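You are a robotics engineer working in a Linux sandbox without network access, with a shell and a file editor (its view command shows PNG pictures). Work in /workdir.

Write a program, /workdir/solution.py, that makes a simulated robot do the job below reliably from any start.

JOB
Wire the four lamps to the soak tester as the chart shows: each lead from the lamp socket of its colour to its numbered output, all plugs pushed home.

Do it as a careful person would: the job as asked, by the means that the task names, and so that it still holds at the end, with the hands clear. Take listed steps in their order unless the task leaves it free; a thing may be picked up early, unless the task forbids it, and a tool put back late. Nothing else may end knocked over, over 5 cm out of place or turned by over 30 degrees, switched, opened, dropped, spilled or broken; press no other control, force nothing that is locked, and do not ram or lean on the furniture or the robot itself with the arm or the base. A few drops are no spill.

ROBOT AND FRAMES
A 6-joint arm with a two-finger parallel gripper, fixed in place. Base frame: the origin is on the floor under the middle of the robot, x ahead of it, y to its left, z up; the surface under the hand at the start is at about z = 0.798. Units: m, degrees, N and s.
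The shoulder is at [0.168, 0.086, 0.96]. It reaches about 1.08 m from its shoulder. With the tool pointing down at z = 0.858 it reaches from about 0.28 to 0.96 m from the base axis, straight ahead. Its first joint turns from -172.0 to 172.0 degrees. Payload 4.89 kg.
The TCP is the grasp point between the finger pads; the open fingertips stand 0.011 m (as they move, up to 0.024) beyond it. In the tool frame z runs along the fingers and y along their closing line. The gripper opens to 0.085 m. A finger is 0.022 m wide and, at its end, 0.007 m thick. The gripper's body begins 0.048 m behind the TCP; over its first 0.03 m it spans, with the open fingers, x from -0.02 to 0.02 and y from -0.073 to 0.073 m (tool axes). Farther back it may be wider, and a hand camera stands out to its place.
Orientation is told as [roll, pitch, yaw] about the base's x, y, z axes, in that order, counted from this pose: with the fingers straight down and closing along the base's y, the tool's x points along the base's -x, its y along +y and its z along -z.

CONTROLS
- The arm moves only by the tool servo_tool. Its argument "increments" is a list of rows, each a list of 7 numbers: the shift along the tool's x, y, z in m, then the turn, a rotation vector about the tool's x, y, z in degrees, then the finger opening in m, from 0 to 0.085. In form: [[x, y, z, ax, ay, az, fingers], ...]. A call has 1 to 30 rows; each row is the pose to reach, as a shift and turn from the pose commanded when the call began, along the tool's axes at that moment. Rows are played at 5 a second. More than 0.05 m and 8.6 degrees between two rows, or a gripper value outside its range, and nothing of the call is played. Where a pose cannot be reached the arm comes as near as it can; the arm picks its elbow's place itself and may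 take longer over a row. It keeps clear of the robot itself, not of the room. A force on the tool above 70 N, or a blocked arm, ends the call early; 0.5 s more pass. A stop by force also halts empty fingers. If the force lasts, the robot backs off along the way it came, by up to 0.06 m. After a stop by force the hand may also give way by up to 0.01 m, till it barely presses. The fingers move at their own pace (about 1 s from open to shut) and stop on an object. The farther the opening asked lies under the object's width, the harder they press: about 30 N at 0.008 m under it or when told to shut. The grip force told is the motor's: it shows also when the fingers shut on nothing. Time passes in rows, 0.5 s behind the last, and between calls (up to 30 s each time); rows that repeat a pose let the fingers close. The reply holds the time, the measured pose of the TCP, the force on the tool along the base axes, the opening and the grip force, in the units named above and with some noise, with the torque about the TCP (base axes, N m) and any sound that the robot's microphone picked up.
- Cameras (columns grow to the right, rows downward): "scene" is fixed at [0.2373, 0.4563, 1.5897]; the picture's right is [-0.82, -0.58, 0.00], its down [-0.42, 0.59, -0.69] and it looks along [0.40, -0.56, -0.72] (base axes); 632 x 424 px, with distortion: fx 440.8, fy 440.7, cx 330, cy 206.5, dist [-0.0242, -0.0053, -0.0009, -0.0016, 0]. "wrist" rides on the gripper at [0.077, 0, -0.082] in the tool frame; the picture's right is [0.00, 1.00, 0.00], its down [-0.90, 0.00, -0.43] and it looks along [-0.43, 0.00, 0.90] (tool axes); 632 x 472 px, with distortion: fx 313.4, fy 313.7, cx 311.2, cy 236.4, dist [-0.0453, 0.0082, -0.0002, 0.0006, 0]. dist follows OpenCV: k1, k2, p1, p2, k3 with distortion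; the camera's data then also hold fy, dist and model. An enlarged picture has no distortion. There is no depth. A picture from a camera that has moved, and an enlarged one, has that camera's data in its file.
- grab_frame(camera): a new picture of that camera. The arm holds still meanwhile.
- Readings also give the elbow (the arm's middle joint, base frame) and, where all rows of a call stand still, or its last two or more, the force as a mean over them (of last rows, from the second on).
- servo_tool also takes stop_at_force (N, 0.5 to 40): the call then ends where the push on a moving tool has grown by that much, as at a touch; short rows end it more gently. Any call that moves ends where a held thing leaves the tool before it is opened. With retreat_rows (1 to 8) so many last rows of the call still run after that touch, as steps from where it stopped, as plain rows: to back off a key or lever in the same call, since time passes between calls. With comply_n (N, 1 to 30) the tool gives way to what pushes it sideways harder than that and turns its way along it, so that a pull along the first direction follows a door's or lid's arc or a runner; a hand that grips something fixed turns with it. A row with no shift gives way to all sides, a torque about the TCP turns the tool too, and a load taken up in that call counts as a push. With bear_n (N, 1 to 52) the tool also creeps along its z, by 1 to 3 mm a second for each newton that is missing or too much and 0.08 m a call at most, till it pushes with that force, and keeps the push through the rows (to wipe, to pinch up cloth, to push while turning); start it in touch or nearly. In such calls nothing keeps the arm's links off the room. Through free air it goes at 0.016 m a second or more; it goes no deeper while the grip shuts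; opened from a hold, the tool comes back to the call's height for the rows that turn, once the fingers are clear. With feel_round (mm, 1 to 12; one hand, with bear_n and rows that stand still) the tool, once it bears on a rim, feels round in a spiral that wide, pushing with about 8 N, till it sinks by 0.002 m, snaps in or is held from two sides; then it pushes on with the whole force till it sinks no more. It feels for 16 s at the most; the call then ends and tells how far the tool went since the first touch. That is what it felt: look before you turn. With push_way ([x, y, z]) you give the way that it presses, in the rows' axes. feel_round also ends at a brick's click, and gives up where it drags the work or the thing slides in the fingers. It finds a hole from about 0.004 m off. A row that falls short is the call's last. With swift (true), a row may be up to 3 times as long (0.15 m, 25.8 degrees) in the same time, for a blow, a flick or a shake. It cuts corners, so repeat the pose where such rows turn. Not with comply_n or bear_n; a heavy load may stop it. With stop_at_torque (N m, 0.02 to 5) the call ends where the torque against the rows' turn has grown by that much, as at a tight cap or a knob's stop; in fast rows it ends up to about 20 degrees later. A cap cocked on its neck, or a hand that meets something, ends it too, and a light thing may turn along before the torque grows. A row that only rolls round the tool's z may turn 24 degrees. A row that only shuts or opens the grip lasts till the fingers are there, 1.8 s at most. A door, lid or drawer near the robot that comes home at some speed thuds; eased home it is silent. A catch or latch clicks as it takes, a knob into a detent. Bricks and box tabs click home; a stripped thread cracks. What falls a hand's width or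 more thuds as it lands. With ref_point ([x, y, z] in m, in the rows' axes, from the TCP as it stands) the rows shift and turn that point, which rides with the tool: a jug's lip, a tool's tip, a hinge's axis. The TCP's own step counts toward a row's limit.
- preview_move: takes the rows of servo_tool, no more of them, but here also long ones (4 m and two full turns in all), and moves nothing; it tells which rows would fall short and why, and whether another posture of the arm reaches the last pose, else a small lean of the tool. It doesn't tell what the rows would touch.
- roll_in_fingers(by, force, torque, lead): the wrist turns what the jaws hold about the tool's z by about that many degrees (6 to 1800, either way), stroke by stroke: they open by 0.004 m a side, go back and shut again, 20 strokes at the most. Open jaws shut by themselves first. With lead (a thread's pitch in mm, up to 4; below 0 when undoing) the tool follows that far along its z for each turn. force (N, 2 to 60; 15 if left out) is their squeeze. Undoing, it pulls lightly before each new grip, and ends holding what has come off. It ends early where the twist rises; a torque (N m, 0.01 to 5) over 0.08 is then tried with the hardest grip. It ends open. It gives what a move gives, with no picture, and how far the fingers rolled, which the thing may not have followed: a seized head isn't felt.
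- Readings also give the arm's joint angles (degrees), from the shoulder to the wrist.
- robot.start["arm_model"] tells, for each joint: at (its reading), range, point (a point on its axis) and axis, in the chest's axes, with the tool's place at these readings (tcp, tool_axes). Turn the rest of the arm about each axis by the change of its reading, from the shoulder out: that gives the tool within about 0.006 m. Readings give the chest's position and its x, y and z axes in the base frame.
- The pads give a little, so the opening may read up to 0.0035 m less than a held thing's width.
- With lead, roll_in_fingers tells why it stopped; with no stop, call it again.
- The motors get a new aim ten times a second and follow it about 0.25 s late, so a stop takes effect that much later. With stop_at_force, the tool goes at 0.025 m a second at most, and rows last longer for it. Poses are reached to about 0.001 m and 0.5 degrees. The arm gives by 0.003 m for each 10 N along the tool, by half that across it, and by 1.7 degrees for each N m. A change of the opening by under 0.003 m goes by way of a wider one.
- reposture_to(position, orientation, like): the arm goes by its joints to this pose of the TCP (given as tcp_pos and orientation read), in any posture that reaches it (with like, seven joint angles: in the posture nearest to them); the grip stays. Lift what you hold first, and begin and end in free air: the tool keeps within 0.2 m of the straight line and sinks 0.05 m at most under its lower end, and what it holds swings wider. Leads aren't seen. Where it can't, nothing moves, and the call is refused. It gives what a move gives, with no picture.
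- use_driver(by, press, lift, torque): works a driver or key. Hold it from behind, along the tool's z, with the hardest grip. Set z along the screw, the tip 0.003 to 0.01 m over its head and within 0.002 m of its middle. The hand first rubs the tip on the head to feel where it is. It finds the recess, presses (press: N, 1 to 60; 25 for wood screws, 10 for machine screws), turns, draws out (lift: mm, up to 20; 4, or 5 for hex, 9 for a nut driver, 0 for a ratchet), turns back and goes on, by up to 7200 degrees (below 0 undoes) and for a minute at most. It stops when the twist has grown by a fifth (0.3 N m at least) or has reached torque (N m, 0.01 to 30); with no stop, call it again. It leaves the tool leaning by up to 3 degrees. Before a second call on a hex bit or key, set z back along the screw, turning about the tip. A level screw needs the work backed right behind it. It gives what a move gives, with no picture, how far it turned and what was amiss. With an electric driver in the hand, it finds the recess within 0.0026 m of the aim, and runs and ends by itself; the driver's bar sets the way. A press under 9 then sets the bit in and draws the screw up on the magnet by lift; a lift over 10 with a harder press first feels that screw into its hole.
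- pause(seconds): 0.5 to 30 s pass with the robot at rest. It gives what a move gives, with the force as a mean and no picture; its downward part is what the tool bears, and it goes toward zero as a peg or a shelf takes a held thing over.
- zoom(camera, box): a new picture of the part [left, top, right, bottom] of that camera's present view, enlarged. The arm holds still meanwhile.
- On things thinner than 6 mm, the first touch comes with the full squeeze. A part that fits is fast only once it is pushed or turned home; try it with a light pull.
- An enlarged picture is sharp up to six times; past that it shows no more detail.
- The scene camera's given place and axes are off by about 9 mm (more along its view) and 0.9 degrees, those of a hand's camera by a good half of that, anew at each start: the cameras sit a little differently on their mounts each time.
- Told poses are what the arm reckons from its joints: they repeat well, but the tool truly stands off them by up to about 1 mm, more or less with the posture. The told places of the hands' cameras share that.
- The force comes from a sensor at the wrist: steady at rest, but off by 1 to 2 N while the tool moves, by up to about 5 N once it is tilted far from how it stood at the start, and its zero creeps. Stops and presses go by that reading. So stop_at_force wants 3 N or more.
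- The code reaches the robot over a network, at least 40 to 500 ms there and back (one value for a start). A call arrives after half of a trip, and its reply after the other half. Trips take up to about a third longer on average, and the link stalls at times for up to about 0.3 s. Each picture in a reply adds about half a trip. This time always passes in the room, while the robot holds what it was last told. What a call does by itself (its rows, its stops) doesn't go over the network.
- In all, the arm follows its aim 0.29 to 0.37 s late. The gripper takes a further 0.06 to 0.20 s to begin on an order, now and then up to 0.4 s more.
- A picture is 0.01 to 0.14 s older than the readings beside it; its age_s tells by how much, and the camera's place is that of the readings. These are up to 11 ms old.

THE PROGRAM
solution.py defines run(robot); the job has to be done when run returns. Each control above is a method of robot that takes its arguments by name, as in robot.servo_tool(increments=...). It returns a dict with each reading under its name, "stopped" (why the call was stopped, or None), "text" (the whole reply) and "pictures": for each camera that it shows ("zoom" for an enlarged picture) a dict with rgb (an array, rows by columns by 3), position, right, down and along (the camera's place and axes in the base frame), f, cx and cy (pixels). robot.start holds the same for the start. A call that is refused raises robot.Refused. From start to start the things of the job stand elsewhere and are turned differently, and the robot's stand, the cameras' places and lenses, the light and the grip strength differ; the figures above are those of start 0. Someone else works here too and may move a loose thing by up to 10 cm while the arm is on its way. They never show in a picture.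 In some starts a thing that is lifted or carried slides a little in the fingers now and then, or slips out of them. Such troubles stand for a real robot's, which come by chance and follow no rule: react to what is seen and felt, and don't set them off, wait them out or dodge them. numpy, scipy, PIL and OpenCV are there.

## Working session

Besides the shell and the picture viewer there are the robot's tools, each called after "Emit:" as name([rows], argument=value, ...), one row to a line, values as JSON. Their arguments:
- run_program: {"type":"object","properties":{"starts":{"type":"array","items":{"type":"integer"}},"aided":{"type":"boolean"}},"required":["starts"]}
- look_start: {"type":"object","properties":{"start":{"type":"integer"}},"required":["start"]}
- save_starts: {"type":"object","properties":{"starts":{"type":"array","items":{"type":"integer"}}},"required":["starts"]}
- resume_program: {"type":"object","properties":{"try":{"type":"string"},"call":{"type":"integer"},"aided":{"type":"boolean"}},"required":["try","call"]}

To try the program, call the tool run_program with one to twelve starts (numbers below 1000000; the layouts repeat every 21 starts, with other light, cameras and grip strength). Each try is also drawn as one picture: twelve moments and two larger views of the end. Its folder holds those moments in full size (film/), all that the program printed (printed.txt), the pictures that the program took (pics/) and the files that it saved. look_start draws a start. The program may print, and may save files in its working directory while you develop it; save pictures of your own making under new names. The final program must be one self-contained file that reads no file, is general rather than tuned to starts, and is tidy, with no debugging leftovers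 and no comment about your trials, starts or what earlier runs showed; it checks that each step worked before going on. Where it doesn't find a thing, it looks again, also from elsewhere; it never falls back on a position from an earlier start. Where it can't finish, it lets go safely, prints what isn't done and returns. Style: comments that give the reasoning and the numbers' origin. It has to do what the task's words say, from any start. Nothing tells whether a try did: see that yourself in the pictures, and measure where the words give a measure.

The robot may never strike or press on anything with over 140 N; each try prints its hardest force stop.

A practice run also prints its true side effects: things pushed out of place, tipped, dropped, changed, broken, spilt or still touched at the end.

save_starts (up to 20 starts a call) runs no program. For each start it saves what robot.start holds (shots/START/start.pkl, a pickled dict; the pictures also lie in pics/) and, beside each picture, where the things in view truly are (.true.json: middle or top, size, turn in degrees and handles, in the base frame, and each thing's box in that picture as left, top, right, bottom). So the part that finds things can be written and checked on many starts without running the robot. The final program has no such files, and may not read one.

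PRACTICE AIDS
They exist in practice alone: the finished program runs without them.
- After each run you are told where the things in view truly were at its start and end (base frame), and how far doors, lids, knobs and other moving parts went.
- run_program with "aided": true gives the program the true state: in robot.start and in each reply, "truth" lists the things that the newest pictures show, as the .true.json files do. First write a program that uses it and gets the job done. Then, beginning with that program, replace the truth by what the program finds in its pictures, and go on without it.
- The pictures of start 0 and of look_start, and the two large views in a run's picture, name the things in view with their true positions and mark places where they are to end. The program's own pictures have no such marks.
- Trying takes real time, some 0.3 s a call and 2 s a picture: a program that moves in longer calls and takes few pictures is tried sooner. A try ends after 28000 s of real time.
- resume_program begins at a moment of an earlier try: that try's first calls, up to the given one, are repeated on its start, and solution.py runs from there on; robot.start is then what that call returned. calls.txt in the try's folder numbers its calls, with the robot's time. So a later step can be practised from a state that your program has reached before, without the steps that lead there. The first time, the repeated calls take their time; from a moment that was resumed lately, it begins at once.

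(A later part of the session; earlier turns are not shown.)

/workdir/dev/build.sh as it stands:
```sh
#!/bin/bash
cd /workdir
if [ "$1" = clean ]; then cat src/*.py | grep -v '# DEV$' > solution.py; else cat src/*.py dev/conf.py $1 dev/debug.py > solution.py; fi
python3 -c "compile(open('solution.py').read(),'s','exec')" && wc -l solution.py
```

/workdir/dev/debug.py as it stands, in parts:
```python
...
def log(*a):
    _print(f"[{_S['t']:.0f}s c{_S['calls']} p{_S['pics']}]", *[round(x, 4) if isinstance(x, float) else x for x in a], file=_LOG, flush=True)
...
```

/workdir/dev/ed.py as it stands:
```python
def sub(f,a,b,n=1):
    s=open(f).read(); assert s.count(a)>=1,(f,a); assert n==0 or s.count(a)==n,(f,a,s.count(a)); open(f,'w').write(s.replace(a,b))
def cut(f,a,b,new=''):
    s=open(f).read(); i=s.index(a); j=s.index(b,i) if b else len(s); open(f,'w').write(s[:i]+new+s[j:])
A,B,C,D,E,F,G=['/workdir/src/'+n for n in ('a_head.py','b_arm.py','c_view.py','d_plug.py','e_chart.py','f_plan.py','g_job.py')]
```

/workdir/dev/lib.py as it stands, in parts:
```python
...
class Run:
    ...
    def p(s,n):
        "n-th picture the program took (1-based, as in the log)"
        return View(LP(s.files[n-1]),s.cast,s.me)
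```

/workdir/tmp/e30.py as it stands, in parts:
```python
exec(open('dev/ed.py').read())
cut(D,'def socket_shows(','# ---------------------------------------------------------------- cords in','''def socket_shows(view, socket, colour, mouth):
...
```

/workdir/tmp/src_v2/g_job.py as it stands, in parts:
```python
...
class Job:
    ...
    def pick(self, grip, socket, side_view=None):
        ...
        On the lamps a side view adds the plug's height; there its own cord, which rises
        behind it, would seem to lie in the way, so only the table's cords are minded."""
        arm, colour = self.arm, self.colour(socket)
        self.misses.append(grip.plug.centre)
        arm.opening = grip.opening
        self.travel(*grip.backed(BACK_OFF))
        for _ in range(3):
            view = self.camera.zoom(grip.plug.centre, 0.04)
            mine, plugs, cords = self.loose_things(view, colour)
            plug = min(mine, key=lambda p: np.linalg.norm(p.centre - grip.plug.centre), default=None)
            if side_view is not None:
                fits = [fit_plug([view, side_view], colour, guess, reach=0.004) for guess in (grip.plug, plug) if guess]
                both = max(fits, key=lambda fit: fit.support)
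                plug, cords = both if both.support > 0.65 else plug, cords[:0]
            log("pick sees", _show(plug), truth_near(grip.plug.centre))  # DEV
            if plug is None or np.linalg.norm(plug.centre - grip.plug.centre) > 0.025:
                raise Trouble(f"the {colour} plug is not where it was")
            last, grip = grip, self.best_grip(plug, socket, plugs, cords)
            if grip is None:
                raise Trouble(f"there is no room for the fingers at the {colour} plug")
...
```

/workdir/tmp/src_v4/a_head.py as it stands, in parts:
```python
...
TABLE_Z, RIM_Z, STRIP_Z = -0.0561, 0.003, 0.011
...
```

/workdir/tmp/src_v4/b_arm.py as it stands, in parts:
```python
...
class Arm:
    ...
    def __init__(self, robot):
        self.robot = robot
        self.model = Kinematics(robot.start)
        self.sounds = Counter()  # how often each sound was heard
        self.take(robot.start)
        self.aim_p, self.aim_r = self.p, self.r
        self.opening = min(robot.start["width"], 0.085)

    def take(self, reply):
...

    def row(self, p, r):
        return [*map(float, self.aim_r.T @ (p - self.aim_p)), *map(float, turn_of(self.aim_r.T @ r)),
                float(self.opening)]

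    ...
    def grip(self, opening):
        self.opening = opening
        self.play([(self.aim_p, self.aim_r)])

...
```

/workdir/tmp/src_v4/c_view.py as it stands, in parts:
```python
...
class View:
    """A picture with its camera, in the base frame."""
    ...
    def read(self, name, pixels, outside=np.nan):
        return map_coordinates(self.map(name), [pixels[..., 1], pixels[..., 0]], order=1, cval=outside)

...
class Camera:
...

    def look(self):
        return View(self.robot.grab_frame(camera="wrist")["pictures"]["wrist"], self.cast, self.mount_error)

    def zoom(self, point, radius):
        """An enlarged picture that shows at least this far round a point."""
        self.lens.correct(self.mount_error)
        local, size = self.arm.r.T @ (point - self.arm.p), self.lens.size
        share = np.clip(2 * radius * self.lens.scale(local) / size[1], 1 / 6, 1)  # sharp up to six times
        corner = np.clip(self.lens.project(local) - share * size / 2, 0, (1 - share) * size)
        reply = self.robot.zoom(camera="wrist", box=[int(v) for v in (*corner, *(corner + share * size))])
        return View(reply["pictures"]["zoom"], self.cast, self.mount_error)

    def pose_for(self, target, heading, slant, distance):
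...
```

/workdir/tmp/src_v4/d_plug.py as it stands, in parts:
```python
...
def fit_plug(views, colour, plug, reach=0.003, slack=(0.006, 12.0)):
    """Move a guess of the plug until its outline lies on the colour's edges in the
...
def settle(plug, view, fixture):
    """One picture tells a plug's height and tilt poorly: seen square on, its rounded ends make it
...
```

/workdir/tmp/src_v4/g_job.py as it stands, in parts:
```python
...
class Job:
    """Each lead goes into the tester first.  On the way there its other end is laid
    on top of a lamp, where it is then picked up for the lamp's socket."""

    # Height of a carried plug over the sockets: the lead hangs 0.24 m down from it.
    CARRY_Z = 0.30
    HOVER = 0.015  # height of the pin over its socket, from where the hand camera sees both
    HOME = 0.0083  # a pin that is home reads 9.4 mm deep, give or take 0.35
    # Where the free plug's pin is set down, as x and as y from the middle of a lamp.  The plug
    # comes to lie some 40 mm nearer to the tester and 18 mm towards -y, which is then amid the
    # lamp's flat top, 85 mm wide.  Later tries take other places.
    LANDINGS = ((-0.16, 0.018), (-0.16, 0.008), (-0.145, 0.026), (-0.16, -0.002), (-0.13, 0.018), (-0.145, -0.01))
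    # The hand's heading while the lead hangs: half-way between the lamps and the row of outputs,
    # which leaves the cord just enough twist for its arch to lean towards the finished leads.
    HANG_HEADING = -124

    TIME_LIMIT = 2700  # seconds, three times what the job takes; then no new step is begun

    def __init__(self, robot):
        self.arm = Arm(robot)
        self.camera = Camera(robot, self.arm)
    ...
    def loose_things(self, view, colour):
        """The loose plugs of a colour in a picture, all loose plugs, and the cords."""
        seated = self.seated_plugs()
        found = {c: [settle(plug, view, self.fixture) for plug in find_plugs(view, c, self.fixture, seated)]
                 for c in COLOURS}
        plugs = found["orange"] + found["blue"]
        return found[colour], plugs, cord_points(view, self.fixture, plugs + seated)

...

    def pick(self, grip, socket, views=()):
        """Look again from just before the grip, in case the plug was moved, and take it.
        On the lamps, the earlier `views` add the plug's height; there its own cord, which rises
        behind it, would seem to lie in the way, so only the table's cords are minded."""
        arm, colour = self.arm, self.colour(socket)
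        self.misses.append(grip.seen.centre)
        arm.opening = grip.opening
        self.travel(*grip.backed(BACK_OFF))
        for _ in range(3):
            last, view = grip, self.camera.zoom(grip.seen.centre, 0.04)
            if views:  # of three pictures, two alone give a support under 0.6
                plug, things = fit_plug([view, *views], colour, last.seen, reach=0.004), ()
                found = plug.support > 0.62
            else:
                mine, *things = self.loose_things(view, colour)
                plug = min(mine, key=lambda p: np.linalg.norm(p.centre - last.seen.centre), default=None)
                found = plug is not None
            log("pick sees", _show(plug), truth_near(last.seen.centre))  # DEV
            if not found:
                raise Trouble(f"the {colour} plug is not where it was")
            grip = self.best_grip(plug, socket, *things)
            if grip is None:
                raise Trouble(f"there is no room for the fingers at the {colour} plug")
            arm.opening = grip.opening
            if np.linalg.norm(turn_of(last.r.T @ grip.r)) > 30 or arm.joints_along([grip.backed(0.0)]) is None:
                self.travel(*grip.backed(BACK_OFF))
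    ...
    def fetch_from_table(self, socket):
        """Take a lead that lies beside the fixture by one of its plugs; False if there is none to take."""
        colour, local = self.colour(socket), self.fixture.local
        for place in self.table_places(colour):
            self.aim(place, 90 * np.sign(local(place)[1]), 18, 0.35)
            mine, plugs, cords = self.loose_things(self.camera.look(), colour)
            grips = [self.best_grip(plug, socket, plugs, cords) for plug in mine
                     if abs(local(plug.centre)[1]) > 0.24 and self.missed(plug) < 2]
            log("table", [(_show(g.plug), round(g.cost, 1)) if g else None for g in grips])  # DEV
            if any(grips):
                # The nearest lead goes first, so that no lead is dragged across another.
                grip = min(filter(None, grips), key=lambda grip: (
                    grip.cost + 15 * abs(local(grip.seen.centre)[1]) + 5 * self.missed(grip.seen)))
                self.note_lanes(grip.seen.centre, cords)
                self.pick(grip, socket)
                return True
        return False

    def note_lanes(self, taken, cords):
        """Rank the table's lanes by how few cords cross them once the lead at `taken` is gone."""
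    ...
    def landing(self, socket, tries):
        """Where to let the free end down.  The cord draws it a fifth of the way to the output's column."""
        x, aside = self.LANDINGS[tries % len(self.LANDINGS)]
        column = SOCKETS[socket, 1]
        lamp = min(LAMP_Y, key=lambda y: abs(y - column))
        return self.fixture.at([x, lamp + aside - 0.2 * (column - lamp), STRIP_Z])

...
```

```bash
cd /workdir; cat > tmp/e31.py <<'EOF'
exec(open('dev/ed.py').read())
sub(B,'''        self.take(robot.start)
        self.aim_p, self.aim_r = self.p, self.r
''','''        self.settle(robot.start)
''')
sub(B,'''    def row(self, p, r):''','''    def settle(self, reply):
        """Take readings made at rest in free air, where the commanded pose is the measured one.
        A stop leaves it in doubt by up to half a degree, which grows to 3 mm across the bench."""
        self.take(reply)
        self.aim_p, self.aim_r = self.p, self.r

    def row(self, p, r):''')
sub(C,'''    def look(self):
        return View(self.robot.grab_frame(camera="wrist")["pictures"]["wrist"], self.cast, self.mount_error)
''','''    def view(self, reply, name):
        self.arm.settle(reply)
        return View(reply["pictures"][name], self.cast, self.mount_error)

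    def look(self):
        return self.view(self.robot.grab_frame(camera="wrist"), "wrist")
''')
sub(C,'''        reply = self.robot.zoom(camera="wrist", box=[int(v) for v in (*corner, *(corner + share * size))])
        return View(reply["pictures"]["zoom"], self.cast, self.mount_error)
''','''        box = [int(v) for v in (*corner, *(corner + share * size))]
        return self.view(self.robot.zoom(camera="wrist", box=box), "zoom")
''')
sub(G,'''    def pick(self, grip, socket, views=()):
        """Look again from just before the grip, in case the plug was moved, and take it.
        On the lamps, the earlier `views` add the plug's height; there its own cord, which rises
        behind it, would seem to lie in the way, so only the table's cords are minded."""
''','''    def pick(self, grip, socket, views=(), neighbours=()):
        """Look again from just before the grip, in case the plug was moved, and take it.  `neighbours`
        are plugs that the fingers may now hide.  On the lamps, the earlier `views` add the plug's
        height; there its own cord, which rises behind it, would seem to lie in the way, so only the
        table's cords are minded."""
''')
sub(G,'''                plug, things = fit_plug([view, *views], colour, last.seen, reach=0.004), ()
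''','''                plug, things = fit_plug([view, *views], colour, last.seen, reach=0.004), ()
''')
sub(G,'''                mine, *things = self.loose_things(view, colour)
                plug = min(mine, key=lambda p: np.linalg.norm(p.centre - last.seen.centre), default=None)
                found = plug is not None
''','''                mine, plugs, cords = self.loose_things(view, colour)
                plug = min(mine, key=lambda p: np.linalg.norm(p.centre - last.seen.centre), default=None)
                found, things = plug is not None, ([*plugs, *neighbours], cords)
''')
sub(G,'''                self.pick(grip, socket)
                return True
        return False

    def note_lanes''','''                self.pick(grip, socket, neighbours=[plug for plug in plugs if plug is not grip.seen])
                return True
        return False

    def note_lanes''')
cut(G,'    # Where the free plug\'s pin is set down','    # The hand\'s heading while','''    # Where the free plug's pin is set down, as x and as y from the middle of a lamp.  The plug
    # comes to lie some 45 mm nearer to the tester and 24 mm towards -y, which is then amid the
    # lamp's flat top, 80 mm wide.  A lead that was bent before drifts less, so later tries differ.
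    LANDINGS = ((-0.16, 0.024), (-0.16, 0.015), (-0.145, 0.024), (-0.16, 0.004), (-0.13, 0.018), (-0.145, -0.005))
''')
sub(G,'''The cord draws it a fifth of the way to the output's column."""''','''The cord draws it a third of the way to the output's column."""''')
sub(G,'''lamp + aside - 0.2 * (column - lamp), STRIP_Z]''','''lamp + aside - (column - lamp) / 3, STRIP_Z]''')
EOF
python3 tmp/e31.py; cat > dev/e17.py <<'EOF'

_lay0 = Job.lay
_rng = np.random.default_rng()
def _lay(self, socket, tries):
    self.HANG_HEADING = int(_rng.choice([-124, -104]))
    log("VARIANT", self.HANG_HEADING)
    return _lay0(self, socket, tries)
Job.lay = _lay
EOF
dev/build.sh dev/e17.py; cat tmp/t11.py | head -60; cat dev/lib.py | head -60
```

```text
1918 solution.py
exec(open("tmp/t8.py").read().rsplit("if __na"+"me__",1)[0])
Arm.feel=lambda s,p,r,f: not s.play(s.rows([(p,r)]))
Job.has_anything=lambda s:True
for i in map(int,sys.argv[1:]):
    j,pl=mk(i); fx=j.fixture; t=time.time(); bad=Counter(); n=0
    def tr(name,f,*a):
        try: f(*a); return True
        except Trouble as e: bad[f'{name} {e}']+=1; return False
    sd=j.set_down
    def nosd(y): bad['layout fell back']+=1
    tr('s',j.aim,fx.at([.04,0,0]),0,12,.42)
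    for h,s,d in ((-90, 12, 0.42), (-75, 45, 0.19), (0, 45, 0.36)): tr('cal',j.aim,fx.at([.06,0,0]),h,s,d)
    tr('chart',j.aim,fx.at([0.21, -0.04, 0.03]),0,38,.46)
    rng=np.random.default_rng(i); lanes=[]
    for out in range(15,7,-1):
        j.bench.seated={s for o in range(out+1,16) for s in (o,W[o])}
        col=j.colour(out); sg=1 if col=='orange' else -1
        for place in j.table_places(col)[:2]: tr(f'table{fx.local(place)[1]:.2f}',j.aim,place,90*np.sign(fx.local(place)[1]),18,.35)
        for near in (1,0):
            y=sg*rng.uniform(.28,.49); x=rng.uniform(-.22,-.05) if near else rng.uniform(.08,.24)
            p=Plug(fx.at([x,y,TABLE_Z+PLUG_R]),fx.heading(180*near+rng.uniform(-15,15))); nm=f'o{out}({x:.2f},{y:.2f})'
            tr(f'table',j.aim,j.table_places(col)[0],90*sg,18,.35)
            g=j.best_grip(p,out)
            if g is None: bad[nm+' nogrip']+=1; continue
            j.arm.opening=g.opening
            if not tr(nm+' travel',j.travel,*g.backed(BACK_OFF)): continue
            if not tr(nm+' in',j.arm.move,[(g.p,g.r)]): continue
            j.held=g.held; j.arm.opening=0
            if tr(nm+' lay',j.lay,out,0) and True:
                j.set_down=nosd; j.lanes=list(sg*np.arange(.32,.55,.02)); tr(nm+' layout',j.lay_out); j.set_down=sd
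        j.bench.seated.add(out); ly=min(LAMP_Y,key=lambda y:abs(y-SOCKETS[out,1]))
        for dy,hd in ((-.025,130),(.02,175)):
            c=fx.at([-.10,ly+dy,STRIP_Z+PLUG_R]); nm=f'o{out} {dy} {hd}'
            tr(nm+' top',j.picture,fx.at([-.07,SOCKETS[out,1],STRIP_Z]),0,10,.33,.15)
            tr(nm+' side',j.picture,c,-110,45,.21,.07)
            g=j.best_grip(Plug(c,fx.heading(hd)),W[out])
            if g is None: bad[nm+' nogrip']+=1; continue
            j.arm.opening=g.opening
            if not tr(nm+' travel',j.travel,*g.backed(BACK_OFF)): continue
            if not tr(nm+' in',j.arm.move,[(g.p,g.r)]): continue
            j.held=g.held; j.arm.opening=0; n+=1
            if tr(nm+' carry',j.carry_to,W[out],out):
                tr(nm+' lineup',j.arm.move,[(fx.sockets[W[out]]-.01*UP,j.plugging_axes(W[out])[0])],j.held.tip)
            j.withdraw=lambda:None; j.set_down(SOCKETS[out,1]); del j.withdraw
            if fx.local(j.arm.aim_p)[0]>-.05: bad[nm+' setdown']+=1
            j.withdraw()
    print(i,n,round(time.time()-t),dict(bad),flush=True)
import pickle,time,json,glob,sys,os
for f in sorted(glob.glob('/workdir/src/*.py')): exec(compile(open(f).read(),f,'exec'))
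np.set_printoptions(precision=4,suppress=True,linewidth=170)
sys.path.insert(0,'/workdir/dev')
from mont import mont
def L(f): return pickle.load(open(f,'rb'))
def LP(f):
    P=json.load(open(f[:-4]+'.json')); P['rgb']=cv2.imread(f[:-4]+'.png')[:,:,::-1]; return P
def draw(im,view,plug,c=(0,255,0),s=1):
    pts=outline(plug,view.p)[0]
    for u in (view.project(pts)+.5)*s-.5: cv2.circle(im,(int(u[0]*16),int(u[1]*16)),10,c,-1,cv2.LINE_AA,4)
    u=(view.project(plug.tip)+.5)*s-.5; cv2.circle(im,(int(u[0]),int(u[1])),2,(0,0,255),-1)
def bgr(v): return np.ascontiguousarray(np.clip(v.rgb[:,:,::-1],0,255)).astype(np.uint8)
def SV(i,cam):
    P=L(f'shots/{i}/start.pkl')['pictures'][cam]; return View(P,colour_cast(P))
import re
def logfile(d): return (glob.glob(d+'/log.txt')+glob.glob(d+'/*/log.txt')+[d+'/printed.txt'])[0]
class Run:
    def __init__(s,d):
        s.d='/workdir/runs/'+d if not d.startswith('/') else d
        l=[x for x in open(logfile(s.d)) if ' CAL ' in x][-1]
        a=[np.array(eval(x)) for x in re.findall(r'\[[^\[\]]*,[^\[\]]*\]',l)]
        s.fx=Fixture(a[0]); s.me=a[1]; s.cast=a[2]
        s.files=sorted(glob.glob(s.d+'/pics/*.png'),key=lambda f:(int(os.path.basename(f).split('_')[0]),f))[2:]
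    def p(s,n):
        "n-th picture the program took (1-based, as in the log)"
        return View(LP(s.files[n-1]),s.cast,s.me)
```

Emit:
run_program(starts=[3,6,8,12,14,15,17,19,21,22,30,34], aided=true)

```text
start 3: the program crashed; ended at 0 s after 1 calls; force stops 0; side effects: none; picture: runs/026_start3/film.png
truly, at the start (base frame, m): orange test lead middle [0.499, 0.125, 0.743]; orange plug middle [0.352, 0.119, 0.747], turned -88.0 degrees; orange plug middle [0.645, 0.129, 0.747], turned -88.0 degrees; blue test lead middle [0.509, -0.45, 0.743]; blue plug middle [0.362, -0.452, 0.747], turned -89.0 degrees; blue plug middle [0.656, -0.447, 0.747], turned -89.0 degrees; orange test lead middle [0.517, 0.182, 0.743]; orange plug middle [0.374, 0.192, 0.747], turned -93.0 degrees; orange plug middle [0.661, 0.175, 0.747], turned -93.0 degrees; blue test lead middle [0.507, -0.501, 0.743]; blue plug middle [0.363, -0.5, 0.747], turned -90.0 degrees; blue plug middle [0.651, -0.5, 0.747], turned -90.0 degrees; orange test lead middle [0.567, 0.256, 0.743]; orange plug middle [0.43, 0.307, 0.747], turned -109.0 degrees; orange plug middle [0.706, 0.214, 0.747], turned -101.0 degrees; blue test lead middle [0.487, -0.549, 0.743]
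truly, at the end (base frame, m): orange test lead middle [0.499, 0.125, 0.743]; orange plug middle [0.352, 0.119, 0.747], turned -88.0 degrees; orange plug middle [0.645, 0.129, 0.747], turned -88.0 degrees; blue test lead middle [0.509, -0.45, 0.743]; blue plug middle [0.362, -0.452, 0.747], turned -89.0 degrees; blue plug middle [0.656, -0.447, 0.747], turned -89.0 degrees; orange test lead middle [0.517, 0.182, 0.743]; orange plug middle [0.374, 0.192, 0.747], turned -93.0 degrees; orange plug middle [0.661, 0.175, 0.747], turned -93.0 degrees; blue test lead middle [0.507, -0.501, 0.743]; blue plug middle [0.363, -0.5, 0.747], turned -90.0 degrees; blue plug middle [0.651, -0.5, 0.747], turned -90.0 degrees; orange test lead middle [0.567, 0.256, 0.743]; orange plug middle [0.43, 0.307, 0.747], turned -109.0 degrees; orange plug middle [0.706, 0.214, 0.747], turned -101.0 degrees; blue test lead middle [0.487, -0.549, 0.743]

Traceback (most recent call last):
  File "solution.py", line 1917, in run
    try: _run(_Robot(robot))
         ~~~~^^^^^^^^^^^^^^^
  File "solution.py", line 1835, in run
    job.work()
    ~~~~~~~~^^
  File "solution.py", line 1821, in work
    if not any(self.attempt("Finding the fixture and the chart", self.survey, aside) for aside in (0, 15, -15, 0)):
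           ~~~^^^^^^^^^^^^^^^^^^^^^^^^^^^^^^^^^^^^^^^^^^^^^^^^^^^^^^^^^^^^^^^^^^^^^^^^^^^^^^^^^^^^^^^^^^^^^^^^^^^^
  File "solution.py", line 1821, in <genexpr>
    if not any(self.attempt("Finding the fixture and the chart", self.survey, aside) for aside in (0, 15, -15, 0)):
               ~~~~~~~~~~~~^^^^^^^^^^^^^^^^^^^^^^^^^^^^^^^^^^^^^^^^^^^^^^^^^^^^^^^^^
  File "solution.py", line 1734, in attempt
    step(*arguments)
    ~~~~^^^^^^^^^^^^
  File "solution.py", line 1228, in survey
    self.place(self.sight_fixture())
               ~~~~~~~~~~~~~~~~~~^^
  File "solution.py", line 1207, in sight_fixture
    views = [self.camera.look(), View(scene, colour_cast(scene))]
             ~~~~~~~~~~~~~~~~^^
  File "solution.py", line 413, in look
    return self.view(self.robot.grab_frame(camera="wrist"), "wrist")
           ~~~~~~~~~^^^^^^^^^^^^^^^^^^^^^^^^^^^^^^^^^^^^^^^^^^^^^^^^
  File "solution.py", line 409, in view
    self.arm.settle(reply)
    ~~~~~~~~~~~~~~~^^^^^^^
  File "solution.py", line 208, in settle
    self.take(reply)
    ~~~~~~~~~^^^^^^^
  File "solution.py", line 196, in take
    self.p = np.array(reply["tcp_pos"])
                      ~~~~~^^^^^^^^^^^
KeyError: 'tcp_pos'

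start 6: the program crashed; ended at 0 s after 1 calls; force stops 0; side effects: none; picture: runs/026_start6/film.png
truly, at the start (base frame, m): orange test lead middle [0.665, 0.234, 0.743]; orange plug middle [0.518, 0.23, 0.747], turned -89.0 degrees; orange plug middle [0.812, 0.237, 0.747], turned -89.0 degrees; blue test lead middle [0.676, -0.365, 0.743]; blue plug middle [0.53, -0.365, 0.747], turned -90.0 degrees; blue plug middle [0.823, -0.363, 0.747], turned -90.0 degrees; orange test lead middle [0.757, 0.269, 0.743]; orange plug middle [0.617, 0.3, 0.747], turned -102.0 degrees; orange plug middle [0.897, 0.238, 0.747], turned -103.0 degrees; blue test lead middle [0.692, -0.401, 0.743]; blue plug middle [0.548, -0.403, 0.747], turned -89.0 degrees; blue plug middle [0.836, -0.397, 0.747], turned -89.0 degrees; orange test lead middle [0.662, 0.312, 0.743]; orange plug middle [0.516, 0.319, 0.747], turned -93.0 degrees; orange plug middle [0.809, 0.303, 0.747], turned -93.0 degrees; blue test lead middle [0.742, -0.466, 0.743]
truly, at the end (base frame, m): orange test lead middle [0.665, 0.234, 0.743]; orange plug middle [0.518, 0.23, 0.747], turned -89.0 degrees; orange plug middle [0.812, 0.237, 0.747], turned -89.0 degrees; blue test lead middle [0.676, -0.365, 0.743]; blue plug middle [0.53, -0.365, 0.747], turned -90.0 degrees; blue plug middle [0.823, -0.363, 0.747], turned -90.0 degrees; orange test lead middle [0.757, 0.269, 0.743]; orange plug middle [0.617, 0.3, 0.747], turned -102.0 degrees; orange plug middle [0.897, 0.238, 0.747], turned -103.0 degrees; blue test lead middle [0.692, -0.401, 0.743]; blue plug middle [0.548, -0.403, 0.747], turned -89.0 degrees; blue plug middle [0.836, -0.397, 0.747], turned -89.0 degrees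; orange test lead middle [0.662, 0.312, 0.743]; orange plug middle [0.516, 0.319, 0.747], turned -93.0 degrees; orange plug middle [0.809, 0.303, 0.747], turned -93.0 degrees; blue test lead middle [0.742, -0.466, 0.743]

Traceback (most recent call last):
  File "solution.py", line 1917, in run
    try: _run(_Robot(robot))
         ~~~~^^^^^^^^^^^^^^^
  File "solution.py", line 1835, in run
    job.work()
    ~~~~~~~~^^
  File "solution.py", line 1821, in work
    if not any(self.attempt("Finding the fixture and the chart", self.survey, aside) for aside in (0, 15, -15, 0)):
           ~~~^^^^^^^^^^^^^^^^^^^^^^^^^^^^^^^^^^^^^^^^^^^^^^^^^^^^^^^^^^^^^^^^^^^^^^^^^^^^^^^^^^^^^^^^^^^^^^^^^^^^
  File "solution.py", line 1821, in <genexpr>
    if not any(self.attempt("Finding the fixture and the chart", self.survey, aside) for aside in (0, 15, -15, 0)):
               ~~~~~~~~~~~~^^^^^^^^^^^^^^^^^^^^^^^^^^^^^^^^^^^^^^^^^^^^^^^^^^^^^^^^^
  File "solution.py", line 1734, in attempt
    step(*arguments)
    ~~~~^^^^^^^^^^^^
  File "solution.py", line 1228, in survey
    self.place(self.sight_fixture())
               ~~~~~~~~~~~~~~~~~~^^
  File "solution.py", line 1207, in sight_fixture
    views = [self.camera.look(), View(scene, colour_cast(scene))]
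             ~~~~~~~~~~~~~~~~^^
  File "solution.py", line 413, in look
    return self.view(self.robot.grab_frame(camera="wrist"), "wrist")
           ~~~~~~~~~^^^^^^^^^^^^^^^^^^^^^^^^^^^^^^^^^^^^^^^^^^^^^^^^
  File "solution.py", line 409, in view
    self.arm.settle(reply)
    ~~~~~~~~~~~~~~~^^^^^^^
  File "solution.py", line 208, in settle
    self.take(reply)
    ~~~~~~~~~^^^^^^^
  File "solution.py", line 196, in take
    self.p = np.array(reply["tcp_pos"])
                      ~~~~~^^^^^^^^^^^
KeyError: 'tcp_pos'

start 8: the program crashed; ended at 0 s after 1 calls; force stops 0; side effects: none; picture: runs/026_start8/film.png
truly, at the start (base frame, m): orange test lead middle [0.641, 0.111, 0.743]; orange plug middle [0.494, 0.104, 0.747], turned -88.0 degrees; orange plug middle [0.787, 0.117, 0.747], turned -89.0 degrees; blue test lead middle [0.679, -0.491, 0.743]; blue plug middle [0.533, -0.499, 0.747], turned -87.0 degrees; blue plug middle [0.826, -0.483, 0.747], turned -87.0 degrees; orange test lead middle [0.564, 0.113, 0.745]; orange plug middle [0.422, 0.13, 0.747], turned -93.0 degrees; orange plug middle [0.698, 0.066, 0.747], turned -114.0 degrees; blue test lead middle [0.604, -0.547, 0.743]; blue plug middle [0.463, -0.551, 0.747], turned -77.0 degrees; blue plug middle [0.736, -0.595, 0.747], turned -121.0 degrees; orange test lead middle [0.658, 0.204, 0.743]; orange plug middle [0.516, 0.17, 0.747], turned -82.0 degrees; orange plug middle [0.8, 0.243, 0.747], turned -76.0 degrees; blue test lead middle [0.538, -0.589, 0.743]
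truly, at the end (base frame, m): orange test lead middle [0.641, 0.111, 0.743]; orange plug middle [0.494, 0.104, 0.747], turned -88.0 degrees; orange plug middle [0.787, 0.117, 0.747], turned -89.0 degrees; blue test lead middle [0.679, -0.491, 0.743]; blue plug middle [0.533, -0.499, 0.747], turned -87.0 degrees; blue plug middle [0.826, -0.483, 0.747], turned -87.0 degrees; orange test lead middle [0.564, 0.113, 0.745]; orange plug middle [0.422, 0.13, 0.747], turned -93.0 degrees; orange plug middle [0.698, 0.066, 0.747], turned -114.0 degrees; blue test lead middle [0.604, -0.547, 0.743]; blue plug middle [0.463, -0.551, 0.747], turned -77.0 degrees; blue plug middle [0.736, -0.595, 0.747], turned -121.0 degrees; orange test lead middle [0.658, 0.204, 0.743]; orange plug middle [0.516, 0.17, 0.747], turned -82.0 degrees; orange plug middle [0.8, 0.243, 0.747], turned -76.0 degrees; blue test lead middle [0.538, -0.589, 0.743]

Traceback (most recent call last):
  File "solution.py", line 1917, in run
    try: _run(_Robot(robot))
         ~~~~^^^^^^^^^^^^^^^
  File "solution.py", line 1835, in run
    job.work()
    ~~~~~~~~^^
  File "solution.py", line 1821, in work
    if not any(self.attempt("Finding the fixture and the chart", self.survey, aside) for aside in (0, 15, -15, 0)):
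           ~~~^^^^^^^^^^^^^^^^^^^^^^^^^^^^^^^^^^^^^^^^^^^^^^^^^^^^^^^^^^^^^^^^^^^^^^^^^^^^^^^^^^^^^^^^^^^^^^^^^^^^
  File "solution.py", line 1821, in <genexpr>
    if not any(self.attempt("Finding the fixture and the chart", self.survey, aside) for aside in (0, 15, -15, 0)):
               ~~~~~~~~~~~~^^^^^^^^^^^^^^^^^^^^^^^^^^^^^^^^^^^^^^^^^^^^^^^^^^^^^^^^^
  File "solution.py", line 1734, in attempt
    step(*arguments)
    ~~~~^^^^^^^^^^^^
  File "solution.py", line 1228, in survey
    self.place(self.sight_fixture())
               ~~~~~~~~~~~~~~~~~~^^
  File "solution.py", line 1207, in sight_fixture
    views = [self.camera.look(), View(scene, colour_cast(scene))]
             ~~~~~~~~~~~~~~~~^^
  File "solution.py", line 413, in look
    return self.view(self.robot.grab_frame(camera="wrist"), "wrist")
           ~~~~~~~~~^^^^^^^^^^^^^^^^^^^^^^^^^^^^^^^^^^^^^^^^^^^^^^^^
  File "solution.py", line 409, in view
    self.arm.settle(reply)
    ~~~~~~~~~~~~~~~^^^^^^^
  File "solution.py", line 208, in settle
    self.take(reply)
    ~~~~~~~~~^^^^^^^
  File "solution.py", line 196, in take
    self.p = np.array(reply["tcp_pos"])
                      ~~~~~^^^^^^^^^^^
KeyError: 'tcp_pos'

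start 12: the program crashed; ended at 0 s after 1 calls; force stops 0; side effects: none; picture: runs/026_start12/film.png
truly, at the start (base frame, m): orange test lead middle [0.634, 0.15, 0.743]; orange plug middle [0.489, 0.126, 0.747], turned -81.0 degrees; orange plug middle [0.779, 0.173, 0.747], turned -81.0 degrees; blue test lead middle [0.654, -0.458, 0.743]; blue plug middle [0.509, -0.444, 0.747], turned -100.0 degrees; blue plug middle [0.8, -0.465, 0.747], turned -95.0 degrees; orange test lead middle [0.53, 0.163, 0.743]; orange plug middle [0.387, 0.147, 0.747], turned -83.0 degrees; orange plug middle [0.673, 0.181, 0.747], turned -83.0 degrees; blue test lead middle [0.534, -0.486, 0.743]; blue plug middle [0.392, -0.467, 0.748], turned -99.0 degrees; blue plug middle [0.677, -0.503, 0.748], turned -97.0 degrees; orange test lead middle [0.537, 0.228, 0.743]; orange plug middle [0.391, 0.217, 0.747], turned -86.0 degrees; orange plug middle [0.684, 0.237, 0.747], turned -86.0 degrees; blue test lead middle [0.613, -0.534, 0.743]
truly, at the end (base frame, m): orange test lead middle [0.634, 0.15, 0.743]; orange plug middle [0.489, 0.126, 0.747], turned -81.0 degrees; orange plug middle [0.779, 0.173, 0.747], turned -81.0 degrees; blue test lead middle [0.654, -0.458, 0.743]; blue plug middle [0.509, -0.444, 0.747], turned -100.0 degrees; blue plug middle [0.8, -0.465, 0.747], turned -95.0 degrees; orange test lead middle [0.53, 0.163, 0.743]; orange plug middle [0.387, 0.147, 0.747], turned -83.0 degrees; orange plug middle [0.673, 0.181, 0.747], turned -83.0 degrees; blue test lead middle [0.534, -0.486, 0.743]; blue plug middle [0.392, -0.467, 0.748], turned -99.0 degrees; blue plug middle [0.677, -0.503, 0.748], turned -97.0 degrees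; orange test lead middle [0.537, 0.228, 0.743]; orange plug middle [0.391, 0.217, 0.747], turned -86.0 degrees; orange plug middle [0.684, 0.237, 0.747], turned -86.0 degrees; blue test lead middle [0.613, -0.534, 0.743]

Traceback (most recent call last):
  File "solution.py", line 1917, in run
    try: _run(_Robot(robot))
         ~~~~^^^^^^^^^^^^^^^
  File "solution.py", line 1835, in run
    job.work()
    ~~~~~~~~^^
  File "solution.py", line 1821, in work
    if not any(self.attempt("Finding the fixture and the chart", self.survey, aside) for aside in (0, 15, -15, 0)):
           ~~~^^^^^^^^^^^^^^^^^^^^^^^^^^^^^^^^^^^^^^^^^^^^^^^^^^^^^^^^^^^^^^^^^^^^^^^^^^^^^^^^^^^^^^^^^^^^^^^^^^^^
  File "solution.py", line 1821, in <genexpr>
    if not any(self.attempt("Finding the fixture and the chart", self.survey, aside) for aside in (0, 15, -15, 0)):
               ~~~~~~~~~~~~^^^^^^^^^^^^^^^^^^^^^^^^^^^^^^^^^^^^^^^^^^^^^^^^^^^^^^^^^
  File "solution.py", line 1734, in attempt
    step(*arguments)
    ~~~~^^^^^^^^^^^^
  File "solution.py", line 1228, in survey
    self.place(self.sight_fixture())
               ~~~~~~~~~~~~~~~~~~^^
  File "solution.py", line 1207, in sight_fixture
    views = [self.camera.look(), View(scene, colour_cast(scene))]
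             ~~~~~~~~~~~~~~~~^^
  File "solution.py", line 413, in look
    return self.view(self.robot.grab_frame(camera="wrist"), "wrist")
           ~~~~~~~~~^^^^^^^^^^^^^^^^^^^^^^^^^^^^^^^^^^^^^^^^^^^^^^^^
  File "solution.py", line 409, in view
    self.arm.settle(reply)
    ~~~~~~~~~~~~~~~^^^^^^^
  File "solution.py", line 208, in settle
    self.take(reply)
    ~~~~~~~~~^^^^^^^
  File "solution.py", line 196, in take
    self.p = np.array(reply["tcp_pos"])
                      ~~~~~^^^^^^^^^^^
KeyError: 'tcp_pos'

start 14: the program crashed; ended at 0 s after 1 calls; force stops 0; side effects: none; picture: runs/026_start14/film.png
truly, at the start (base frame, m): orange test lead middle [0.582, 0.193, 0.743]; orange plug middle [0.436, 0.179, 0.747], turned -85.0 degrees; orange plug middle [0.728, 0.206, 0.747], turned -85.0 degrees; blue test lead middle [0.514, -0.396, 0.743]; blue plug middle [0.368, -0.396, 0.747], turned -90.0 degrees; blue plug middle [0.661, -0.395, 0.747], turned -90.0 degrees; orange test lead middle [0.596, 0.254, 0.743]; orange plug middle [0.454, 0.232, 0.747], turned -81.0 degrees; orange plug middle [0.738, 0.277, 0.747], turned -81.0 degrees; blue test lead middle [0.503, -0.448, 0.743]; blue plug middle [0.36, -0.443, 0.747], turned -92.0 degrees; blue plug middle [0.647, -0.451, 0.747], turned -92.0 degrees; orange test lead middle [0.501, 0.291, 0.743]; orange plug middle [0.354, 0.291, 0.747], turned -90.0 degrees; orange plug middle [0.647, 0.291, 0.747], turned -90.0 degrees; blue test lead middle [0.624, -0.525, 0.743]
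truly, at the end (base frame, m): orange test lead middle [0.582, 0.193, 0.743]; orange plug middle [0.436, 0.179, 0.747], turned -85.0 degrees; orange plug middle [0.728, 0.206, 0.747], turned -85.0 degrees; blue test lead middle [0.514, -0.396, 0.743]; blue plug middle [0.368, -0.396, 0.747], turned -90.0 degrees; blue plug middle [0.661, -0.395, 0.747], turned -90.0 degrees; orange test lead middle [0.596, 0.254, 0.743]; orange plug middle [0.454, 0.232, 0.747], turned -81.0 degrees; orange plug middle [0.738, 0.277, 0.747], turned -81.0 degrees; blue test lead middle [0.503, -0.448, 0.743]; blue plug middle [0.36, -0.443, 0.747], turned -92.0 degrees; blue plug middle [0.647, -0.451, 0.747], turned -92.0 degrees; orange test lead middle [0.501, 0.291, 0.743]; orange plug middle [0.354, 0.291, 0.747], turned -90.0 degrees; orange plug middle [0.647, 0.291, 0.747], turned -90.0 degrees; blue test lead middle [0.624, -0.525, 0.743]

Traceback (most recent call last):
  File "solution.py", line 1917, in run
    try: _run(_Robot(robot))
         ~~~~^^^^^^^^^^^^^^^
  File "solution.py", line 1835, in run
    job.work()
    ~~~~~~~~^^
  File "solution.py", line 1821, in work
    if not any(self.attempt("Finding the fixture and the chart", self.survey, aside) for aside in (0, 15, -15, 0)):
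           ~~~^^^^^^^^^^^^^^^^^^^^^^^^^^^^^^^^^^^^^^^^^^^^^^^^^^^^^^^^^^^^^^^^^^^^^^^^^^^^^^^^^^^^^^^^^^^^^^^^^^^^
  File "solution.py", line 1821, in <genexpr>
    if not any(self.attempt("Finding the fixture and the chart", self.survey, aside) for aside in (0, 15, -15, 0)):
               ~~~~~~~~~~~~^^^^^^^^^^^^^^^^^^^^^^^^^^^^^^^^^^^^^^^^^^^^^^^^^^^^^^^^^
  File "solution.py", line 1734, in attempt
    step(*arguments)
    ~~~~^^^^^^^^^^^^
  File "solution.py", line 1228, in survey
    self.place(self.sight_fixture())
               ~~~~~~~~~~~~~~~~~~^^
  File "solution.py", line 1207, in sight_fixture
    views = [self.camera.look(), View(scene, colour_cast(scene))]
             ~~~~~~~~~~~~~~~~^^
  File "solution.py", line 413, in look
    return self.view(self.robot.grab_frame(camera="wrist"), "wrist")
           ~~~~~~~~~^^^^^^^^^^^^^^^^^^^^^^^^^^^^^^^^^^^^^^^^^^^^^^^^
  File "solution.py", line 409, in view
    self.arm.settle(reply)
    ~~~~~~~~~~~~~~~^^^^^^^
  File "solution.py", line 208, in settle
    self.take(reply)
    ~~~~~~~~~^^^^^^^
  File "solution.py", line 196, in take
    self.p = np.array(reply["tcp_pos"])
                      ~~~~~^^^^^^^^^^^
KeyError: 'tcp_pos'

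start 15: the program crashed; ended at 0 s after 1 calls; force stops 0; side effects: none; picture: runs/026_start15/film.png
truly, at the start (base frame, m): orange test lead middle [0.629, 0.075, 0.743]; orange plug middle [0.482, 0.079, 0.747], turned -92.0 degrees; orange plug middle [0.775, 0.069, 0.747], turned -92.0 degrees; blue test lead middle [0.703, -0.534, 0.743]; blue plug middle [0.56, -0.501, 0.747], turned -103.0 degrees; blue plug middle [0.846, -0.566, 0.747], turned -103.0 degrees; orange test lead middle [0.71, 0.119, 0.743]; orange plug middle [0.566, 0.11, 0.747], turned -86.0 degrees; orange plug middle [0.853, 0.129, 0.747], turned -86.0 degrees; blue test lead middle [0.586, -0.541, 0.743]; blue plug middle [0.442, -0.534, 0.747], turned -92.0 degrees; blue plug middle [0.729, -0.545, 0.747], turned -92.0 degrees; orange test lead middle [0.646, 0.222, 0.745]; orange plug middle [0.511, 0.165, 0.747], turned -66.0 degrees; orange plug middle [0.783, 0.275, 0.747], turned -74.0 degrees; blue test lead middle [0.589, -0.586, 0.743]
truly, at the end (base frame, m): orange test lead middle [0.629, 0.075, 0.743]; orange plug middle [0.482, 0.079, 0.747], turned -92.0 degrees; orange plug middle [0.775, 0.069, 0.747], turned -92.0 degrees; blue test lead middle [0.703, -0.534, 0.743]; blue plug middle [0.56, -0.501, 0.747], turned -103.0 degrees; blue plug middle [0.846, -0.566, 0.747], turned -103.0 degrees; orange test lead middle [0.71, 0.119, 0.743]; orange plug middle [0.566, 0.11, 0.747], turned -86.0 degrees; orange plug middle [0.853, 0.129, 0.747], turned -86.0 degrees; blue test lead middle [0.586, -0.541, 0.743]; blue plug middle [0.442, -0.534, 0.747], turned -92.0 degrees; blue plug middle [0.729, -0.545, 0.747], turned -92.0 degrees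; orange test lead middle [0.646, 0.222, 0.745]; orange plug middle [0.511, 0.165, 0.747], turned -66.0 degrees; orange plug middle [0.783, 0.275, 0.747], turned -74.0 degrees; blue test lead middle [0.589, -0.586, 0.743]

Traceback (most recent call last):
  File "solution.py", line 1917, in run
    try: _run(_Robot(robot))
         ~~~~^^^^^^^^^^^^^^^
  File "solution.py", line 1835, in run
    job.work()
    ~~~~~~~~^^
  File "solution.py", line 1821, in work
    if not any(self.attempt("Finding the fixture and the chart", self.survey, aside) for aside in (0, 15, -15, 0)):
           ~~~^^^^^^^^^^^^^^^^^^^^^^^^^^^^^^^^^^^^^^^^^^^^^^^^^^^^^^^^^^^^^^^^^^^^^^^^^^^^^^^^^^^^^^^^^^^^^^^^^^^^
  File "solution.py", line 1821, in <genexpr>
    if not any(self.attempt("Finding the fixture and the chart", self.survey, aside) for aside in (0, 15, -15, 0)):
               ~~~~~~~~~~~~^^^^^^^^^^^^^^^^^^^^^^^^^^^^^^^^^^^^^^^^^^^^^^^^^^^^^^^^^
  File "solution.py", line 1734, in attempt
    step(*arguments)
    ~~~~^^^^^^^^^^^^
  File "solution.py", line 1228, in survey
    self.place(self.sight_fixture())
               ~~~~~~~~~~~~~~~~~~^^
  File "solution.py", line 1207, in sight_fixture
    views = [self.camera.look(), View(scene, colour_cast(scene))]
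             ~~~~~~~~~~~~~~~~^^
  File "solution.py", line 413, in look
    return self.view(self.robot.grab_frame(camera="wrist"), "wrist")
           ~~~~~~~~~^^^^^^^^^^^^^^^^^^^^^^^^^^^^^^^^^^^^^^^^^^^^^^^^
  File "solution.py", line 409, in view
    self.arm.settle(reply)
    ~~~~~~~~~~~~~~~^^^^^^^
  File "solution.py", line 208, in settle
    self.take(reply)
    ~~~~~~~~~^^^^^^^
  File "solution.py", line 196, in take
    self.p = np.array(reply["tcp_pos"])
                      ~~~~~^^^^^^^^^^^
KeyError: 'tcp_pos'

start 17: the program crashed; ended at 0 s after 1 calls; force stops 0; side effects: none; picture: runs/026_start17/film.png
truly, at the start (base frame, m): orange test lead middle [0.631, 0.233, 0.743]; orange plug middle [0.485, 0.229, 0.747], turned -89.0 degrees; orange plug middle [0.778, 0.236, 0.747], turned -89.0 degrees; blue test lead middle [0.671, -0.338, 0.743]; blue plug middle [0.526, -0.358, 0.747], turned -82.0 degrees; blue plug middle [0.817, -0.317, 0.747], turned -82.0 degrees; orange test lead middle [0.625, 0.273, 0.743]; orange plug middle [0.481, 0.276, 0.747], turned -91.0 degrees; orange plug middle [0.768, 0.273, 0.747], turned -91.0 degrees; blue test lead middle [0.604, -0.392, 0.743]; blue plug middle [0.461, -0.404, 0.747], turned -85.0 degrees; blue plug middle [0.747, -0.377, 0.747], turned -85.0 degrees; orange test lead middle [0.582, 0.33, 0.743]; orange plug middle [0.436, 0.318, 0.747], turned -86.0 degrees; orange plug middle [0.728, 0.34, 0.747], turned -86.0 degrees; blue test lead middle [0.582, -0.444, 0.743]
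truly, at the end (base frame, m): orange test lead middle [0.631, 0.233, 0.743]; orange plug middle [0.485, 0.229, 0.747], turned -89.0 degrees; orange plug middle [0.778, 0.236, 0.747], turned -89.0 degrees; blue test lead middle [0.671, -0.338, 0.743]; blue plug middle [0.526, -0.358, 0.747], turned -82.0 degrees; blue plug middle [0.817, -0.317, 0.747], turned -82.0 degrees; orange test lead middle [0.625, 0.273, 0.743]; orange plug middle [0.481, 0.276, 0.747], turned -91.0 degrees; orange plug middle [0.768, 0.273, 0.747], turned -91.0 degrees; blue test lead middle [0.604, -0.392, 0.743]; blue plug middle [0.461, -0.404, 0.747], turned -85.0 degrees; blue plug middle [0.747, -0.377, 0.747], turned -85.0 degrees; orange test lead middle [0.582, 0.33, 0.743]; orange plug middle [0.436, 0.318, 0.747], turned -86.0 degrees; orange plug middle [0.728, 0.34, 0.747], turned -86.0 degrees; blue test lead middle [0.582, -0.444, 0.743]

Traceback (most recent call last):
  File "solution.py", line 1917, in run
    try: _run(_Robot(robot))
         ~~~~^^^^^^^^^^^^^^^
  File "solution.py", line 1835, in run
    job.work()
    ~~~~~~~~^^
  File "solution.py", line 1821, in work
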